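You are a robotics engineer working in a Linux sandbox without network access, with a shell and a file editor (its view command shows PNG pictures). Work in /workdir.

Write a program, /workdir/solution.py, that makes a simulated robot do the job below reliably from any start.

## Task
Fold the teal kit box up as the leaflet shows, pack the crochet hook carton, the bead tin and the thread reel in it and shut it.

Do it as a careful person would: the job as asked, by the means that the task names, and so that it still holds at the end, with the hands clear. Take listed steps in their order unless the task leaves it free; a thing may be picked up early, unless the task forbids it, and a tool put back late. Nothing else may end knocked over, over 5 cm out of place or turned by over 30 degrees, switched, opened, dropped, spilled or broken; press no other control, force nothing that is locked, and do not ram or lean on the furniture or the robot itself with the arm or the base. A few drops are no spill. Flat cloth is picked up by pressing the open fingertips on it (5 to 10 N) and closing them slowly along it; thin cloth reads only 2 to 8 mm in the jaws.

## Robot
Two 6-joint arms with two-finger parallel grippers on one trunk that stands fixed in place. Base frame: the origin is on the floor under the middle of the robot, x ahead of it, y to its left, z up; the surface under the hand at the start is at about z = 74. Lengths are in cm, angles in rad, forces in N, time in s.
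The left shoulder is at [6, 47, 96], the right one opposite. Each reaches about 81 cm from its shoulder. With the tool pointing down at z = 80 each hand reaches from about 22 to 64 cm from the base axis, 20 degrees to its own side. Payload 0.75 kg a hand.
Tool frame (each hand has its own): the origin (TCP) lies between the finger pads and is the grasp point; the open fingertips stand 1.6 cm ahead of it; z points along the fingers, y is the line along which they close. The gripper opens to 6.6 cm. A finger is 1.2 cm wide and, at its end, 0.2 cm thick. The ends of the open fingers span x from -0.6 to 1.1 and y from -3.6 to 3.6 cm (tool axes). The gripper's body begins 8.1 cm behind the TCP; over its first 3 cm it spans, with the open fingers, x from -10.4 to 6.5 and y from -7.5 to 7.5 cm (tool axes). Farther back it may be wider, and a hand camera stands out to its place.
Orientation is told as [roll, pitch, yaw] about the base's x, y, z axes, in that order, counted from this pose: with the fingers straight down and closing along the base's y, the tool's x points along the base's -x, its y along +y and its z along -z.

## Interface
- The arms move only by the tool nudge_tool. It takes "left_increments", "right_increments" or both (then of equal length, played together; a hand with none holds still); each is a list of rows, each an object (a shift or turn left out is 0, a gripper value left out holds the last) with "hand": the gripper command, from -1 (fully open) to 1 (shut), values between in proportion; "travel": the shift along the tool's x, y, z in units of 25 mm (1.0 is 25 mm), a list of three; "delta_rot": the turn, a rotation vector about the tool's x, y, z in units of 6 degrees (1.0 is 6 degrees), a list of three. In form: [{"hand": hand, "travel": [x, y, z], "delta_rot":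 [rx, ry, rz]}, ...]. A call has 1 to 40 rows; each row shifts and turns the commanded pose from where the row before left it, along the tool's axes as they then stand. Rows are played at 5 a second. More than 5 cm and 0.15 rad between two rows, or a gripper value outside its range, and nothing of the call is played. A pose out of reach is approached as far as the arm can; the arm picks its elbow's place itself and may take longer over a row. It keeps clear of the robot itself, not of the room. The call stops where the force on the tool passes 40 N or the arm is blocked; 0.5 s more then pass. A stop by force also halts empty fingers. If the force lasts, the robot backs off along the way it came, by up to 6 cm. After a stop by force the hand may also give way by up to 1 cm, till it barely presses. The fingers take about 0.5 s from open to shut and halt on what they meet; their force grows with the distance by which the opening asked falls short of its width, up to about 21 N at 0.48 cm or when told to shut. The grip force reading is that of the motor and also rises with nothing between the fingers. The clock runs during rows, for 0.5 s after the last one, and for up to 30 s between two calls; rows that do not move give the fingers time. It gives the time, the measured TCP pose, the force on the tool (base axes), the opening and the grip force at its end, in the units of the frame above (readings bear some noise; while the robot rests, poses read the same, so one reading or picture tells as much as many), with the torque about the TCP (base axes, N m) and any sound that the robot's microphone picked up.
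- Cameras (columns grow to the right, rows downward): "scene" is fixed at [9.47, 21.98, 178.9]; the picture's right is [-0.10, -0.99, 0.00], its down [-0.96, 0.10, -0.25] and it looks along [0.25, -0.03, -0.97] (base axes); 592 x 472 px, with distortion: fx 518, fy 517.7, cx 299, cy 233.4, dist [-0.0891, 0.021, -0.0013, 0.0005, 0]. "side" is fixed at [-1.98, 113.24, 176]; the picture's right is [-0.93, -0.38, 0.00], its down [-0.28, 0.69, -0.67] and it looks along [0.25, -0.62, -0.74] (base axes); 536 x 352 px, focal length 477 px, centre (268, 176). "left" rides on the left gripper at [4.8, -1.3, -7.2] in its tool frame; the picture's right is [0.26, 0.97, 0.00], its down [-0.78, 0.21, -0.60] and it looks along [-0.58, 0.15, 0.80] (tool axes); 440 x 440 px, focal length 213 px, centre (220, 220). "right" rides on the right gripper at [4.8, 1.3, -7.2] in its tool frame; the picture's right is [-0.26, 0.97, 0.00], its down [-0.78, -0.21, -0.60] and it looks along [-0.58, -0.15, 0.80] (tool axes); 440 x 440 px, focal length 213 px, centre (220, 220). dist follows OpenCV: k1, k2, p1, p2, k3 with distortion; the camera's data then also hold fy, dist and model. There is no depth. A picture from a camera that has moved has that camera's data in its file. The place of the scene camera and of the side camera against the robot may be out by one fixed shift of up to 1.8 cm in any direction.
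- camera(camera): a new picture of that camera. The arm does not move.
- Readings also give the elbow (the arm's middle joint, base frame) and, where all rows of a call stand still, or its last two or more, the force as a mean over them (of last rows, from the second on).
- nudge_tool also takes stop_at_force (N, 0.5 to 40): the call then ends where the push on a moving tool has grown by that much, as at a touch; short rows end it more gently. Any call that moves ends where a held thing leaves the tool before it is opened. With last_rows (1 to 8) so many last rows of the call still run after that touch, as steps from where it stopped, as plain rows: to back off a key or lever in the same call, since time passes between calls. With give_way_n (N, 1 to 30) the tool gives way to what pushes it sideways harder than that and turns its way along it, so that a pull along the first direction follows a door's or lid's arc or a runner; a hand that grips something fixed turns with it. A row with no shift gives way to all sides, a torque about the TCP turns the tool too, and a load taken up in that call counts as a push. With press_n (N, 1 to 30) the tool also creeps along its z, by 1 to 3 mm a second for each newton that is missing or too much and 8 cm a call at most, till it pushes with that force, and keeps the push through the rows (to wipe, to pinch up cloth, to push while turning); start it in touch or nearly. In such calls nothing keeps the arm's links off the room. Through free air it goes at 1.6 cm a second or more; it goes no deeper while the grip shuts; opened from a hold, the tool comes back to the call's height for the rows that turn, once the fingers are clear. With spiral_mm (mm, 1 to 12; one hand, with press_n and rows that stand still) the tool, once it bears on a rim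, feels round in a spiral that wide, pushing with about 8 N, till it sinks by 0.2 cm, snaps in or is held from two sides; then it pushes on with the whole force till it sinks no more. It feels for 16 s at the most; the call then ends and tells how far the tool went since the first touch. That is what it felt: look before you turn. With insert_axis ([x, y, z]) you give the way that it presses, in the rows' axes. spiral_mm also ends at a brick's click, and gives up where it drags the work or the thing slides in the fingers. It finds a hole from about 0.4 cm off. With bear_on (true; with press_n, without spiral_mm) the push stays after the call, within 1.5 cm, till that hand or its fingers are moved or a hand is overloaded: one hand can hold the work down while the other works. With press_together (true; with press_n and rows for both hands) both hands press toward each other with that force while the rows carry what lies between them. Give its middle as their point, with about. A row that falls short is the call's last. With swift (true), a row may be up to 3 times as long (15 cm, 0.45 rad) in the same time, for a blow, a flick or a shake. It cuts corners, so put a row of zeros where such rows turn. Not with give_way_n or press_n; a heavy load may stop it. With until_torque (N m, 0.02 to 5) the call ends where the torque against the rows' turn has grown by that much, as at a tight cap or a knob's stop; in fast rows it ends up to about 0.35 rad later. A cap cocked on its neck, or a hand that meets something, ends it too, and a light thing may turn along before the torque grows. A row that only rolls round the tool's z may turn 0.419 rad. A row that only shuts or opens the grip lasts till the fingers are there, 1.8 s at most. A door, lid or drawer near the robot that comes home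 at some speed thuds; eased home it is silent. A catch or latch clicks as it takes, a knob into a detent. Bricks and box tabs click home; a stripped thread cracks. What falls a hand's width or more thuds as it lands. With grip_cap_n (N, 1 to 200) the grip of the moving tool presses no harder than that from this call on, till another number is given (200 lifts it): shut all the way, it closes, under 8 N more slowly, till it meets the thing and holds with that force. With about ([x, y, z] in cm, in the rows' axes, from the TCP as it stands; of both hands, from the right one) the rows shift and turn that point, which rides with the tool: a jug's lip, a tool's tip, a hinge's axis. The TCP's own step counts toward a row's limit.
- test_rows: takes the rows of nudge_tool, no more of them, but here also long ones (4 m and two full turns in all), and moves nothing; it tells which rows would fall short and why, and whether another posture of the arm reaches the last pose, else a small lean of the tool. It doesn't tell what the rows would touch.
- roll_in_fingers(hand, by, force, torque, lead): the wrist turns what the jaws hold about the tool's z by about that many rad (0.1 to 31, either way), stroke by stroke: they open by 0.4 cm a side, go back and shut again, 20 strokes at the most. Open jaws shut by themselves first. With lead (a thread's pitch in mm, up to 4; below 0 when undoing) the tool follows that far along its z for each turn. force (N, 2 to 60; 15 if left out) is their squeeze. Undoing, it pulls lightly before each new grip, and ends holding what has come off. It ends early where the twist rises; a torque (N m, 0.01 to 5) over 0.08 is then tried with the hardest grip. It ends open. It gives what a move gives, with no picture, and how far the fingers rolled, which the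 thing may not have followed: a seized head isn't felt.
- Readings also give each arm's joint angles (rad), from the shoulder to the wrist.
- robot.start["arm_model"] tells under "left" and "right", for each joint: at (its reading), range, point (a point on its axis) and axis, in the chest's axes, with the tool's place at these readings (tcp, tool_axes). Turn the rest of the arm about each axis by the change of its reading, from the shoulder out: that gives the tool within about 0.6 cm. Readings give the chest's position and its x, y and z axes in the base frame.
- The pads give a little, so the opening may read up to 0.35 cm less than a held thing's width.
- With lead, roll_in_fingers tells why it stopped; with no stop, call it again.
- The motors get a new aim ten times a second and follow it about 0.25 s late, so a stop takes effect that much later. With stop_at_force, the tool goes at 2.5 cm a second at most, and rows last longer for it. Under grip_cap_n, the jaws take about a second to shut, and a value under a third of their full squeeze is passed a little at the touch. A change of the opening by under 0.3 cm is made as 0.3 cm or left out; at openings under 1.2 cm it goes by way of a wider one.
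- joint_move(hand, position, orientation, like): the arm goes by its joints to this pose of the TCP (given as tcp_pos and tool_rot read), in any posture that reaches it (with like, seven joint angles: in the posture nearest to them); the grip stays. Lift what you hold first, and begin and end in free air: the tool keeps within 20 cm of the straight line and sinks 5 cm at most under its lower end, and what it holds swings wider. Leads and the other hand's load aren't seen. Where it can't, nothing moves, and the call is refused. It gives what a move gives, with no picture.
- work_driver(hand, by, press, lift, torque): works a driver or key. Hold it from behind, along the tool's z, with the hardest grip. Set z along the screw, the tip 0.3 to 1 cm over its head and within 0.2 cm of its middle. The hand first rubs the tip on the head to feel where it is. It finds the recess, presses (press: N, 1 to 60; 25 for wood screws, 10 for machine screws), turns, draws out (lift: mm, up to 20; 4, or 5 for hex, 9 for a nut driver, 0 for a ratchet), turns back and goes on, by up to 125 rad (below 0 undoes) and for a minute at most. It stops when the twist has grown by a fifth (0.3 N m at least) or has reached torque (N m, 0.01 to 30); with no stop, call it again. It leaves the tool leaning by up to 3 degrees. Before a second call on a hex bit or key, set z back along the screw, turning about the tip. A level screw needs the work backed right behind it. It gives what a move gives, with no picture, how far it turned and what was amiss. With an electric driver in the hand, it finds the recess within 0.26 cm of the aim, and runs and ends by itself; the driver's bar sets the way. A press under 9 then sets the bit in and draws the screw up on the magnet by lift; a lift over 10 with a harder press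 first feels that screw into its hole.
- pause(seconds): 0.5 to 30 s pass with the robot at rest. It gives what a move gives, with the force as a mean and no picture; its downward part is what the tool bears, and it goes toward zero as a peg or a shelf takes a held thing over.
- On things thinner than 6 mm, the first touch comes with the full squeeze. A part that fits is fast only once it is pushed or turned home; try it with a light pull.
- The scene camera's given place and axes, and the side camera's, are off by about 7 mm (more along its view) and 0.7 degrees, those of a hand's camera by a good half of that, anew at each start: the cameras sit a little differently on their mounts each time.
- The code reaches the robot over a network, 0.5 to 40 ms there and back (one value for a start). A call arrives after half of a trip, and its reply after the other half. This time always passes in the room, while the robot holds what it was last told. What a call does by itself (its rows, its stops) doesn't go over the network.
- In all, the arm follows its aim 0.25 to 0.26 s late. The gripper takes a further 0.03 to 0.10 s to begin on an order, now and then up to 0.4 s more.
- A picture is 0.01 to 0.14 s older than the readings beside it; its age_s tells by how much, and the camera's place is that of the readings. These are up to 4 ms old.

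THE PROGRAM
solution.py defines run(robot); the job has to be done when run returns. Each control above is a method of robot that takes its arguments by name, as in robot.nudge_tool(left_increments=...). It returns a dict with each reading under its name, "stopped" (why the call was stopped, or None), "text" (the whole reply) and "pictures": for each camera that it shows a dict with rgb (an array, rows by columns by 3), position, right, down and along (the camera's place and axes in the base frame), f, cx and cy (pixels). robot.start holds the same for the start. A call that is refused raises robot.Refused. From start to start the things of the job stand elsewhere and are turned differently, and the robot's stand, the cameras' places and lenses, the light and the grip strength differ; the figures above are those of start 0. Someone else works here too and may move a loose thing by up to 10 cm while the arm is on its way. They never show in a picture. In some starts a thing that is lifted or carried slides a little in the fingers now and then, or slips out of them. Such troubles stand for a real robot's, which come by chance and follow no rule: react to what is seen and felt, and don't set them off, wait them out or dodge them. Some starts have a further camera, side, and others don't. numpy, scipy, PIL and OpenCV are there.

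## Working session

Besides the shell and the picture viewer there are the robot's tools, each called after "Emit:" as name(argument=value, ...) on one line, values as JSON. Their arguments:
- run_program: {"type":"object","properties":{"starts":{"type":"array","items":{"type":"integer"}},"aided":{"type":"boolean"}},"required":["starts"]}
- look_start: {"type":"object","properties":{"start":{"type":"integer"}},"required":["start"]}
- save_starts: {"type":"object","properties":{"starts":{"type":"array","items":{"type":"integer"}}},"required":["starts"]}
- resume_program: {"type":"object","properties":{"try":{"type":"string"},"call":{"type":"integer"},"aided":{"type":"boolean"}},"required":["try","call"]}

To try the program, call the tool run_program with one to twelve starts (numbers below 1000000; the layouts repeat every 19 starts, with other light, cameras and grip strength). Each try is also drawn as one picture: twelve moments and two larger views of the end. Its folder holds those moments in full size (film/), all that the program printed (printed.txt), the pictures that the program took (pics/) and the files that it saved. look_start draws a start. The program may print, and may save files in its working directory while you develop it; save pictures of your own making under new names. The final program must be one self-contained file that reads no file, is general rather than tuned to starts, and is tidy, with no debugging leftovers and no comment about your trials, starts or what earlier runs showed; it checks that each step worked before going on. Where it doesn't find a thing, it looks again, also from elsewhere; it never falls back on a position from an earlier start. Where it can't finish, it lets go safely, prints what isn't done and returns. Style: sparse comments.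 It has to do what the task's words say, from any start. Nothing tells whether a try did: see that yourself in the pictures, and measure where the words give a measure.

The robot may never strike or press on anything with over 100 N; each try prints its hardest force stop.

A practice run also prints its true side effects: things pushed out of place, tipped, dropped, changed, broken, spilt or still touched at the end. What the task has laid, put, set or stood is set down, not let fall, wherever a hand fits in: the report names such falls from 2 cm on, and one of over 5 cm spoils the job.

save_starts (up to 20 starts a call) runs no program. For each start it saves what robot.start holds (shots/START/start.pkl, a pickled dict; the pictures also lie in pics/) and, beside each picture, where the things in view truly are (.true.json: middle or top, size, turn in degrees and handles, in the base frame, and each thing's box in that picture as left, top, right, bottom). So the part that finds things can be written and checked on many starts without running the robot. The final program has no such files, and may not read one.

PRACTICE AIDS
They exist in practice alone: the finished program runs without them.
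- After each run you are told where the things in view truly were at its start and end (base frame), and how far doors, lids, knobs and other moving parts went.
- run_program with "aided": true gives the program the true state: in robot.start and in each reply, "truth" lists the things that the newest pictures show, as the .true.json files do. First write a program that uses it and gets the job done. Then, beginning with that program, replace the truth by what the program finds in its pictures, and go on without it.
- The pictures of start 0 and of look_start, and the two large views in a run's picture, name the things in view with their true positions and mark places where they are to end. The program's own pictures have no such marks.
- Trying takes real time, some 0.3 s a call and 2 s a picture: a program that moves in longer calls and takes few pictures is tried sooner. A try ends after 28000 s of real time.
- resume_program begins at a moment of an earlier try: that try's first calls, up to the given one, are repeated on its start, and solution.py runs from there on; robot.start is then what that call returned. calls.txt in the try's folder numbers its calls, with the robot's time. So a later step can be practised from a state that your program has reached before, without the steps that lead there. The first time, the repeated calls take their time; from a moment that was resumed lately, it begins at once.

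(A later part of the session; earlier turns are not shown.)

```bash
cd /workdir; cat src/a_geom.py src/b_model.py
```

```text
"""Folds the teal kit box, packs the carton, the tin and the reel in it and shuts it.

Lengths are in cm, forces in N, joint angles in rad and all other angles in degrees.
Box axes: u runs from the near side to the far side, v from the front wall to the lid, h up from the table.
"""
import re
from collections import namedtuple

import cv2
import numpy as np
from scipy.spatial.transform import Rotation

TABLE = 74.0
UP = np.array([0.0, 0.0, 1.0])
FLAT = np.array([1.0, 1.0, 0.0])


class Setback(Exception):
    """A step did not go as planned and may be tried again."""


class Failure(Exception):
    """The job cannot be finished."""


def vec(*values):
    return np.array(values, float)


def unit(v):
    return np.asarray(v, float) / np.linalg.norm(v)


def cos(deg):
    return np.cos(np.radians(deg))


def sin(deg):
    return np.sin(np.radians(deg))


def polar(deg):
    return vec(cos(deg), sin(deg))


def wrap(rad):
    return (rad + np.pi) % (2 * np.pi) - np.pi


def cross(a, b):
    return vec(a[1] * b[2] - a[2] * b[1], a[2] * b[0] - a[0] * b[2], a[0] * b[1] - a[1] * b[0])


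def turned(rotvec):
    return cv2.Rodrigues(np.asarray(rotvec, float))[0]


def turn_of(R):
    return Rotation.from_matrix(R).as_rotvec()


def about(axis, deg):
    return turned(np.radians(deg) * np.asarray(axis, float))


def frame(z, y):
    z = unit(z)
    y = unit(y - z * (y @ z))
    return np.column_stack([cross(y, z), y, z])


# ---------------------------------------------------------------- arm kinematics

SHOULDER = {'left': vec(6, 47, 96), 'right': vec(6, -47, 96)}
UPPER_ARM, FOREARM, TOOL, ELBOW_CRANK = 30.594, 30.0, 20.0, np.arctan2(6, 30)
STIFFNESS = vec(90, 265, 227, 12, 37, 10)
OPEN = 6.6


def forearm_axes(waist, slope):
    out = vec(np.cos(waist), np.sin(waist), 0)
    side = vec(-out[1], out[0], 0)
    along = out * np.cos(slope) + UP * np.sin(slope)
    return out, side, along, cross(side, along)


def forward(hand, q):
    lift = np.pi / 2 - q[1] - ELBOW_CRANK
    out, side, along, down = forearm_axes(q[0], lift - q[2])
    wrist = SHOULDER[hand] + UPPER_ARM * (out * np.cos(lift) + UP * np.sin(lift)) + FOREARM * along
    z = along * np.cos(q[4]) + np.sin(q[4]) * (down * np.cos(q[3]) + side * np.sin(q[3]))
    hinge = unit(cross(along, z))
    return wrist + TOOL * z, frame(z, hinge * np.cos(q[5]) + cross(z, hinge) * np.sin(q[5]))


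def inverse(hand, p, R):
    """Joint angles for a TCP pose, or None beyond the arm's length."""
    z, y = R[:, 2], R[:, 1]
    w = p - TOOL * z - SHOULDER[hand]
    d = np.linalg.norm(w)
    if not 5 < d < UPPER_ARM + FOREARM - .05:
        return None
    waist = np.arctan2(w[1], w[0])
    lift = np.arcsin(w[2] / d) + np.arccos((UPPER_ARM ** 2 + d * d - FOREARM ** 2) / (2 * UPPER_ARM * d))
    elbow = np.arccos((d * d - UPPER_ARM ** 2 - FOREARM ** 2) / (2 * UPPER_ARM * FOREARM))
    _, side, along, down = forearm_axes(waist, lift - elbow)
    hinge = unit(cross(along, z))
    return vec(waist, np.pi / 2 - lift - ELBOW_CRANK, elbow, np.arctan2(z @ side, z @ down),
               np.arccos(np.clip(z @ along, -1, 1)), np.arctan2(cross(hinge, y) @ z, hinge @ y))


def margin(hand, way):
    """How far the poses keep from the arm's limits, roughly in cm; below 0 they come close to one."""
    worst = 9.0
    for p, R, *_ in way:
        q = inverse(hand, p, R)
        if q is None:
            return -9.0
        reach = np.linalg.norm(p - TOOL * R[:, 2] - SHOULDER[hand])
        worst = min(worst, 57.3 - reach, 10 * (q[4] - .3), 10 * (2.05 - q[4]), 10 * (2.85 - abs(q[5])),
                    20 * (1.14 - q[1]))
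    return worst


def friction_band(q):
    """Least and most by which weight and friction leave each joint off its command."""
    lift = np.pi / 2 - q[1] - ELBOW_CRANK
    slope = lift - q[2]
    hand = np.cos(slope) * np.cos(q[4]) + np.sin(slope) * np.sin(q[4]) * np.cos(q[3])
    shoulder = np.cos(lift) + .6 * np.cos(slope) + .15 * hand
    elbow = np.cos(slope) + .25 * hand
    return (vec(-.002, -.0267 + .0136 * shoulder, -.0173 + .0105 * elbow, -.004, -.0055, -.004),
            vec(.004, -.0007 + .0257 * shoulder, .0032 + .0063 * elbow, .004, .0047, .004))


def wind_up(hand, q, force):
    """By how much to command each joint too far so that the tool pushes with this force."""
    if not force.any():
        return np.zeros(6)
    p = forward(hand, q)[0]
    return vec(*[(forward(hand, q + d)[0] - p) @ force * 100 for d in np.eye(6) * 1e-4]) / STIFFNESS


# A waypoint: TCP pose, jaw opening (None keeps it) and the force to push with.
Way = namedtuple('Way', 'p R gap force', defaults=(None, np.zeros(3)))


def tip_at(point, R, gap=None, force=0, y=0.0, x=.25):
    """The waypoint that brings the point (x, y) of the fingertips' plane to a place."""
    return Way(point - R @ vec(x, y, 1.6), R, gap, force + np.zeros(3))


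def shifted(way, by):
    return way._replace(p=way.p + by)


def leaning(hand, point, lean, spin=0, bearing=0):
    """A tool orientation whose fingers point away from the shoulder by the angle lean."""
    out = about(UP, bearing) @ unit((point - SHOULDER[hand]) * FLAT)
    return frame(out * sin(lean) - UP * cos(lean), cross(UP, out)) @ about(UP, spin)


# ---------------------------------------------------------------- the blank and how it looks

CARD = .15
Panel = namedtuple('Panel', 'parent hinge outward outline')


def blank():
    def panel(parent, hinge, outward, outline):
        return Panel(parent, vec(*hinge, 0), vec(*outward, 0), np.array(outline, float))

    def strip(parent, start, half):
        return panel(parent, (0, start), (0, np.sign(start)), half + [(-u, v) for u, v in half[::-1]])

    panels = {'base': strip(None, 0, [(8.6, -8.45), (8.6, 8.45)]),
              'front': strip('base', -8.45, [(8.6, -13.86), (8.6, -8.45)]),
              'top': strip('front', -13.86, [(8.6, -14.35), (8.6, -13.86)]),
              'inner': strip('top', -14.35, [(8.2, -19.6), (8.2, -14.35)]),
              'back': strip('base', 8.45, [(8.6, 8.45), (8.6, 13.85)]),
              'lid': strip('back', 13.85, [(8.25, 13.85), (8.25, 30.1)]),
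              'flap': strip('lid', 30.1, [(7.8, 30.1), (7.8, 33), (6.6, 34.75)])}
    side = [(8.6, -8.22), (14, -8.22), (14, 8.22), (8.6, 8.22)]
    ear = [(8.75, 8.22), (14, 8.22), (14, 12.9), (12.8, 14.1), (8.75, 14.1)]
    wing = [(8.25, 14.3), (9.55, 14.75), (10.95, 15.85), (12.05, 17.55), (12.95, 19.75), (12.95, 28.15), (8.25, 29.7)]
    for s, name in ((-1, 'near'), (1, 'far')):
        panels[name + ' side'] = panel('base', (8.6 * s, 0), (s, 0), np.array(side) * (s, 1))
        panels[name + ' wing'] = panel('lid', (8.25 * s, 0), (s, 0), np.array(wing) * (s, 1))
        for t, end in ((-1, ' front ear'), (1, ' back ear')):
            panels[name + end] = panel(name + ' side', (0, 8.22 * t), (0, t), np.array(ear) * (s, t))
    return panels


PANELS = blank()
FOLDS = [name for name in PANELS if name != 'base']


def cut_edges(name):
    """The free edges of a panel in short pieces: start, end and outward normal."""
    outline = PANELS[name].outline
    neighbours = [np.float32(p.outline) for n, p in PANELS.items() if n == PANELS[name].parent or p.parent == name]
    pieces = []
    for p, q in zip(outline, np.roll(outline, -1, 0)):
        normal = unit([q[1] - p[1], p[0] - q[0]])
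        normal *= np.sign(normal @ (p - outline.mean(0)))
        ends = np.linspace(p, q, int(np.linalg.norm(q - p) / 1.5) + 2)
        for a, b in zip(ends, ends[1:]):
            beyond = tuple(map(float, (a + b) / 2 + .03 * normal))
            if all(cv2.pointPolygonTest(other, beyond, False) <= 0 for other in neighbours):
                pieces.append([a, b, normal])
    return np.array(pieces).reshape(-1, 3, 2)


EDGES = {name: cut_edges(name) for name in PANELS}


def panel_frames(folds):
    """For each panel, the rotation and shift from the flat blank into the box's axes."""
    frames = {'base': (np.eye(3), vec(0, 0, .09))}
    for name in FOLDS:
        panel = PANELS[name]
        R, t = frames[panel.parent]
        S = about(cross(panel.outward, UP), folds.get(name, 0))
        frames[name] = R @ S, t + R @ (panel.hinge - S @ panel.hinge)
    return frames


def in_front(polygon, near=1.5):
    if polygon[:, 2].min() >= near:
        return polygon
    kept = []
    for p, q in zip(polygon, np.roll(polygon, -1, 0)):
        if p[2] >= near:
            kept.append(p)
        if (p[2] >= near) != (q[2] >= near):
            kept.append(p + (q - p) * (near - p[2]) / (q[2] - p[2]))
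    return np.array(kept)


def disc(size):
    return cv2.getStructuringElement(cv2.MORPH_ELLIPSE, (size, size))


def shrunk(image, k):
    return cv2.GaussianBlur(cv2.resize(image, None, fx=1 / k, fy=1 / k, interpolation=cv2.INTER_AREA), (0, 0), .9)


class Picture:
    """An undistorted picture, with where it is teal and where the robot does not hide the view."""

    def __init__(self, camera, data, joints=None):
        self.camera, self.joints = camera, joints
        self.K = np.array([[data['f'], 0, data['cx'] - .5], [0, data.get('fy', data['f']), data['cy'] - .5], [0, 0, 1]])
        self.rgb = data['rgb'] if data.get('dist') is None else cv2.undistort(data['rgb'], self.K, vec(*data['dist']))
        self.place = vec(*data['position'])
        self.axes = np.array([data['right'], data['down'], data['along']], float)
        r, g, b = cv2.split(np.float32(self.rgb))
        self.teal = np.clip(((np.minimum(g, 1.15 * b) - r) / (g + r + 12) - .06) / .22, 0, 1)
        level = np.median(g[self.teal > .9]) if (self.teal > .9).sum() > 500 else 150
        dark = cv2.GaussianBlur(np.float32(self.rgb.max(2)), (0, 0), .8) < .42 * level
        dark &= cv2.GaussianBlur(self.teal, (0, 0), 1) < .6
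        dark = cv2.dilate(cv2.morphologyEx(np.uint8(dark), cv2.MORPH_OPEN, disc(7)), disc(7))
        self.known = 1 - np.float32(dark)

    def pixels(self, points):
        """Projects points given in the camera's axes."""
        return points[..., :2] / points[..., 2:] * np.diag(self.K)[:2] + self.K[:2, 2]

    def render(self, R, t, folds, fine=2):
        """Where the card would show teal if (R, t) led from the box's axes to the camera's."""
        height, width = self.teal.shape
        image = np.zeros((height * fine, width * fine), np.uint8)

        def corners(points):
            return np.int32(np.round(((self.pixels(points) + .5) * fine - .5) * 16))

        faces, cuts = [], []
        for name, (S, s) in panel_frames(folds).items():
            S, s = R @ S, R @ s + t
            half = S[:, 2] * CARD / 2
            face = PANELS[name].outline @ S[:, :2].T + s
            faces.append((face, S[:, 2]))
            shown = in_front(face - half * np.sign(half @ s))
            if len(shown):
                cv2.fillConvexPoly(image, corners(shown), 255, 8, 4)
            edges = EDGES[name] @ S[:, :2].T
            a, b = edges[:, 0] + s, edges[:, 1] + s
            facing = ((edges[:, 2] * a).sum(1) < 0) & (np.minimum(a[:, 2], b[:, 2]) > 1.5)
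            cuts.append(np.stack([a + half, b + half, b - half, a - half], 1)[facing])
        cuts = np.concatenate(cuts)
        middles, seen = cuts.mean(1), np.ones(len(cuts), bool)
        for face, normal in faces:
            part = (face[0] @ normal) / (middles @ normal + 1e-9)
            sides = np.cross(face, np.roll(face, -1, 0)) @ middles.T
            seen &= ~((part > 0) & ((1 - part) * middles[:, 2] > .05) & ((sides > 0).all(0) | (sides < 0).all(0)))
        for cut in corners(cuts[seen]):
            cv2.fillConvexPoly(image, cut, 0, 8, 4)
        return np.float32(cv2.resize(image, (width, height), interpolation=cv2.INTER_AREA)) / 255

    def misfit(self, model):
        """The share of the model that is not teal, and the share of its fringe that is."""
        inside = model * self.known
        core = np.uint8(model > .5)
        fringe = (cv2.dilate(core, disc(15)) - cv2.dilate(core, disc(5))) * self.known
        if inside.sum() < 1500:
            return 1.0, 1.0
        return (inside * (self.teal < .3)).sum() / inside.sum(), (fringe * (self.teal > .7)).sum() / (fringe.sum() + 1)


class Plan:
    """A top view of the table as a raster."""

    def __init__(self, low=(10, -55), high=(80, 80), per_cm=2):
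        self.low, self.per_cm = vec(*low), per_cm
        self.xy = np.stack(np.meshgrid(*[np.arange(a, b, 1 / per_cm) for a, b in zip(low, high)], indexing='ij'), -1)

    def of(self, picture, image, place, axes, height=0.0):
        points = (np.dstack([self.xy, np.full(self.xy.shape[:2], TABLE + height)]) - place) @ axes.T
        uv = np.float32(np.where(points[..., 2:] > 1, picture.pixels(points), -9))
        return cv2.remap(image, uv[..., 0], uv[..., 1], cv2.INTER_LINEAR)
```

```bash
cd /workdir; cat src/c_track.py core.py data.py
```

```text
# ---------------------------------------------------------------- tracking the box and the arms' errors

def descend(residual, z, precision, steps, weight, rounds):
    """Gauss-Newton on weight * |residual(z)|^2 + z' precision z. Returns z, its cost and the data's information."""
    r = residual(z)
    cost = weight * r @ r + z @ precision @ z
    for n in range(rounds):
        h = steps * (-1) ** n
        J = np.stack([residual(z + d) - r for d in np.diag(h)]) / h[:, None]
        information = weight * J @ J.T
        dz = -np.linalg.solve(information + precision, weight * J @ r + precision @ z)
        start = z
        for stride in (1, 2, 4):
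            trial = start + stride * dz
            s = residual(trial)
            trial_cost = weight * s @ s + trial @ precision @ trial
            if trial_cost >= cost:
                break
            z, r, cost = trial, s, trial_cost
        if np.abs((z - start) / h).max() < .3:
            break
    return z, cost, information


class Tracker:
    """A Kalman filter over the box's pose, its folds, the joints' offsets and the cameras' mounts."""

    PLAY = vec(.1, .1, .1, .3, .25, .25, .06, .06, .06, .1, .1, .1)

    def __init__(self):
        spreads = {'x': [9], 'y': [9], 'yaw': [30], **{name: [.05] for name in FOLDS},
                   **{hand: [1.2, 1.2, 1.2, 3.5, 2.5, 2.5, .4, .4, .5, .3, .3, .3] for hand in SHOULDER}}
        ends = np.cumsum([len(s) for s in spreads.values()])
        self.index = {name: np.arange(end - len(s), end) for (name, s), end in zip(spreads.items(), ends)}
        self.P = np.diag(np.concatenate(list(spreads.values())) ** 2.0)
        self.state = np.zeros(len(self.P))
        self.mounts = {}

    def __getitem__(self, name):
        return float(self.state[self.index[name][0]])

    def spread(self, name):
        return float(np.sqrt(self.P[self.index[name][0], self.index[name][0]]))

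    def expect(self, name, value, spread):
        i = self.index[name][0]
        self.state[i], self.P[i], self.P[:, i] = value, 0, 0
        self.P[i, i] = spread ** 2

    def loosen(self, name, spread):
        self.P[self.index[name], self.index[name]] += spread ** 2

    def jostle(self, shift=.5, turn=1.5):
        for name, spread in (('x', shift), ('y', shift), ('yaw', turn)):
            self.loosen(name, spread)

    def settle(self, camera):
        """Takes a camera's calibration as final."""
        self.P[self.index[camera]], self.P[:, self.index[camera]] = 0, 0

    def offsets(self, hand):
        return np.radians(self.state[self.index[hand][:6]])

    def folds(self):
        return {name: self[name] for name in FOLDS}

    def direction(self, u, v, h=0.0):
        return about(UP, self['yaw']) @ vec(u, v, h)

    def point(self, u, v, h=0.0):
        return vec(self['x'], self['y'], TABLE) + self.direction(u, v, h)

    def eye(self, picture, state=None):
        """The camera's true place and axes."""
        if picture.joints is None:
            return picture.place, picture.axes
        error = (self.state if state is None else state)[self.index[picture.camera]]
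        p, R = forward(picture.camera, picture.joints + np.radians(error[:6]))
        place, axes = self.mounts[picture.camera]
        return p + R @ (place + error[6:9]), turned(np.radians(error[9:])) @ axes @ R.T

    def sight(self, picture, state):
        """Rotation and shift from the box's axes to the camera's."""
        place, axes = self.eye(picture, state)
        return axes @ about(UP, state[2]), axes @ (vec(state[0], state[1], TABLE) - place)

    def fit_fingertips(self, hand, pictures):
        """Corrects a hand camera's mount by where it sees the open fingertips."""
        gray = np.float32(np.percentile([p.rgb.max(2) for p in pictures], 70, axis=0))
        rows = self.index[hand][6:]

        def pixel(point, error):
            place, axes = self.mounts[hand]
            return pictures[0].pixels(turned(np.radians(error[3:])) @ axes @ (point - place - error[:3]))

        for side in (-1, 1):
            tip, error = vec(.25, 3.46 * side, 1.6), self.state[rows]
            expected = pixel(tip, error)
            along = unit(expected - pixel(vec(.25, 3.9 * side, -.5), error))
            corner = np.int32(expected) - 45
            patch = cv2.resize(gray[corner[1]:corner[1] + 90, corner[0]:corner[0] + 90], None, fx=3, fy=3)
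            dark, light = np.percentile(patch, [8, 60])
            _, labels, stats, _ = cv2.connectedComponentsWithStats(np.uint8(patch <= dark + .4 * (light - dark)))
            finger = (np.argwhere(labels == 1 + stats[1:, 4].argmax())[:, ::-1] + .5) / 3 - .5 + corner
            seen = np.mean([finger[(finger @ about(UP, a)[:2, :2] @ along).argmax()] for a in (-42, 42)], 0)
            H = np.zeros((2, len(self.state)))
            H[:, rows] = np.column_stack([pixel(tip, error + d) - expected for d in np.eye(6) * .01]) / .01
            inverse_spread = np.linalg.inv(H @ self.P @ H.T + np.eye(2))
            if (seen - expected) @ inverse_spread @ (seen - expected) < 16:
                gain = self.P @ H.T @ inverse_spread
                self.state += gain @ (seen - expected)
                self.P -= gain @ H @ self.P

    def observe(self, picture, guesses=({},)):
        """Fits the box to a picture, starting from each guess at its folds. Returns whether it fitted."""
        loose = [name for name in FOLDS if self.spread(name) > .8]
        folds = self.folds()
        R0, t0 = self.sight(picture, self.state)
        pivot = vec(0, 0, np.clip(t0[2], 12, 200))

        def coordinates(state):
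            R, t = self.sight(picture, state)
            S = R @ R0.T
            return np.r_[t - pivot - S @ (t0 - pivot), np.degrees(turn_of(S)),
                         [state[self.index[name][0]] - folds[name] for name in loose]]

        def model(z, fine):
            S = turned(np.radians(z[3:6]))
            angles = {**folds, **{name: folds[name] + d for name, d in zip(loose, z[6:])}}
            return picture.render(S @ R0, S @ (t0 - pivot) + pivot + z[:3], angles, fine)

        def improve(z, k, rounds):
            def residual(y):
                return shrunk((model(y, 2 if k < 4 else 1) - picture.teal) * picture.known, k).ravel()

            cm = .6 * pivot[2] / picture.K[0, 0]
            steps = k * np.r_[cm, cm, 2 * cm, 5 * cm, 5 * cm, 3 * cm, [10 * cm] * len(loose)]
            return descend(residual, z, precision, steps, k ** 2.5 / 16, rounds)

        H = np.column_stack([coordinates(self.state + d) for d in np.eye(len(self.state)) * .01]) / .01
        play = H[:, self.index[picture.camera]] * self.PLAY
        prior = H @ self.P @ H.T + play @ play.T
        precision = np.linalg.inv(prior)
        blur = 4 * np.sqrt(prior[0, 0] + prior[1, 1]) * picture.K[0, 0] / pivot[2]
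        levels = [k for k in (32, 16) if 3 * k < blur] + [8, 4]
        trials = []
        for guess in guesses:
            z = np.r_[np.zeros(6), [guess.get(name, folds[name]) - folds[name] for name in loose]]
            for k in levels:
                z, cost, _ = improve(z, k, 5)
            trials.append((cost, z))
        z, _, information = improve(min(trials, key=lambda trial: trial[0])[1], 2, 5)
        missing, surplus = picture.misfit(model(z, 1))
        self.quality = missing, surplus, z @ precision @ z
        if missing > .2 or surplus > .15 or z @ precision @ z > 45:
            return False
        gain = self.P @ H.T
        self.state += gain @ precision @ z
        self.P -= gain @ (precision - precision @ np.linalg.inv(precision + information) @ precision) @ gain.T
        self.P = (self.P + self.P.T) / 2
        return True

    def search(self, picture, turns):
        """Moves the estimate to where the box's outline, turned by one of the turns, matches a picture best."""
        plan = Plan()
        eye = self.eye(picture)
        found = plan.of(picture, (1.4 * picture.teal - .4) * picture.known, *eye)
        shape = plan.of(picture, picture.render(*self.sight(picture, self.state), self.folds()), *eye)
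        centre = ((vec(self['x'], self['y']) - plan.low) * plan.per_cm)[::-1]
        best = None
        for turn in turns:
            warp = cv2.getRotationMatrix2D(tuple(centre), turn, 1)
            warp[:, 2] += 80 - centre
            score = cv2.filter2D(found, -1, cv2.warpAffine(shape, warp, (161, 161)), borderType=cv2.BORDER_CONSTANT)
            if best is None or score.max() > best[0]:
                best = score.max(), plan.xy[np.unravel_index(score.argmax(), score.shape)], turn
        _, (x, y), turn = best
        self.expect('x', x, 2)
        self.expect('y', y, 2)
        self.expect('yaw', self['yaw'] + turn, 4)


import glob,pickle,json
for f in sorted(glob.glob('/workdir/src/[a-z]_*.py')): exec(compile(open(f).read(),f,'exec'))
R0=np.diag([-1.,1,-1])
def R_of(rpy): return Rotation.from_euler('xyz',rpy).as_matrix()@R0
import data
def pic_of(d):
    a=d['cam']; return Picture(a,d['pic'],inverse(a,vec(*d['r'][a+'_tcp_pos']),R_of(d['r'][a+'_tool_rot'])) if a in SHOULDER else None)
def new_tracker():
    T=Tracker()
    T.mounts={'left':(vec(4.8,-1.3,-7.2),np.array([[.2564,.9666,0],[-.7757,.206,-.5965],[-.5766,.1527,.8026]])),'right':(vec(4.8,1.3,-7.2),np.array([[-.2564,.9666,0],[-.7757,-.206,-.5965],[-.5766,-.1527,.8026]]))}
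    for a,(p,R) in T.mounts.items(): u,_,v=np.linalg.svd(R); T.mounts[a]=p,u@v
    return T
def overlay(T,p,k=2):
    m=cv2.resize(p.render(*T.sight(p,T.state),T.folds()),None,fx=k,fy=k,interpolation=cv2.INTER_LINEAR)>.5; im=cv2.resize(p.rgb[...,::-1],None,fx=k,fy=k,interpolation=cv2.INTER_CUBIC)
    im[m^(cv2.erode(m.astype(np.uint8),np.ones((3,3)))>0)]=(0,0,255); return im
np.set_printoptions(linewidth=200,suppress=True)
from xlib import *
import glob
exec(open('vis.py').read())
NAMES={'left side':'near side','right side':'far side','left front ear':'near front ear','right front ear':'far front ear','left back ear':'near back ear','right back ear':'far back ear','front wall':'front','wall top':'top','inner wall':'inner','back wall':'back','lid':'lid','lid flap':'flap','left lid wing':'near wing','right lid wing':'far wing'}
def state_of(T,static=False):
    b=T['box']; s=dict(x=b['centre'][0],y=b['centre'][1],yaw=b['yaw'])
    ax=[np.degrees(np.arctan2(-t['axis'][0]*g,t['axis'][1]*g)) for k,g in (('left side',1),('right side',-1)) for t in [T.get(k)] if t and t['n']==b['n']]
    if ax and abs(np.mean(ax)-s['yaw'])<1: s['yaw']=(np.mean(ax)*3+s['yaw'])/4
    piv={'left side':(-8.6,0),'right side':(8.6,0),'front wall':(0,-8.45),'back wall':(0,8.45),'box':(0,0)}
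    if abs(T.get('back wall',{}).get('now',0))<2: piv.update({'lid':(0,13.85),'lid flap':(0,30.1)})
    Q=[(piv[k],t.get('pivot',t['centre'])[:2]) for k,t in T.items() if k in piv and (t['n']==b['n'] or static)]
    if len(Q)>3:
        m,w=np.array([q[0] for q in Q]),np.array([q[1] for q in Q]); a,c=m-m.mean(0),w-w.mean(0); th=np.arctan2((a[:,0]*c[:,1]-a[:,1]*c[:,0]).sum(),(a*c).sum())
        s['yaw']=np.degrees(th); s['x'],s['y']=w.mean(0)-rv2R([0,0,th])[:2,:2]@m.mean(0)
    for k,v in NAMES.items(): s[v]=T[k]['now'] if k in T else 0
    return s
def items(run,T=None):
    T=dict(T or {}); out=[]; last=None
    for r in pickle.load(open(glob.glob('runs/%03d_*'%run if isinstance(run,int) else 'runs/'+run)[0]+'/log.pkl','rb')):
        for t in r.get('truth') or []: T[t['name'].replace('teal kit box ','').replace('teal kit ','')]=dict(t,n=r['n'])
        if 'left_tcp_pos' in r: last=r
        for c,p in (r.get('pictures') or {}).items():
            if 'box' in T: out.append(dict(run=run,n=r['n'],cam=c,pic=p,s=state_of(T),r=last,T=dict(T)))
    return out
def shots():
    out=[]
    for k in range(19):
        st=pickle.load(open(f'shots/{k}/start.pkl','rb')); T={}
        for f in glob.glob(f'shots/{k}/pics/*.true.json'):
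            for t in json.load(open(f))['things']: T[t['name'].replace('teal kit box ','').replace('teal kit ','')]=dict(t,n=0)
        for c,p in st['pictures'].items(): out.append(dict(run=-k,n=0,cam=c,pic=p,s=state_of(T,1),r=st,T=T))
    return out
def overlay(v,s,k=2):
    m=cv2.resize(render(v,s),None,fx=k,fy=k,interpolation=cv2.INTER_LINEAR)>.5; im=cv2.resize(v.rgb[...,::-1],None,fx=k,fy=k,interpolation=cv2.INTER_CUBIC)
    e=m^(cv2.erode(m.astype(np.uint8),np.ones((3,3)))>0); im[e]=(0,0,255); return im
```

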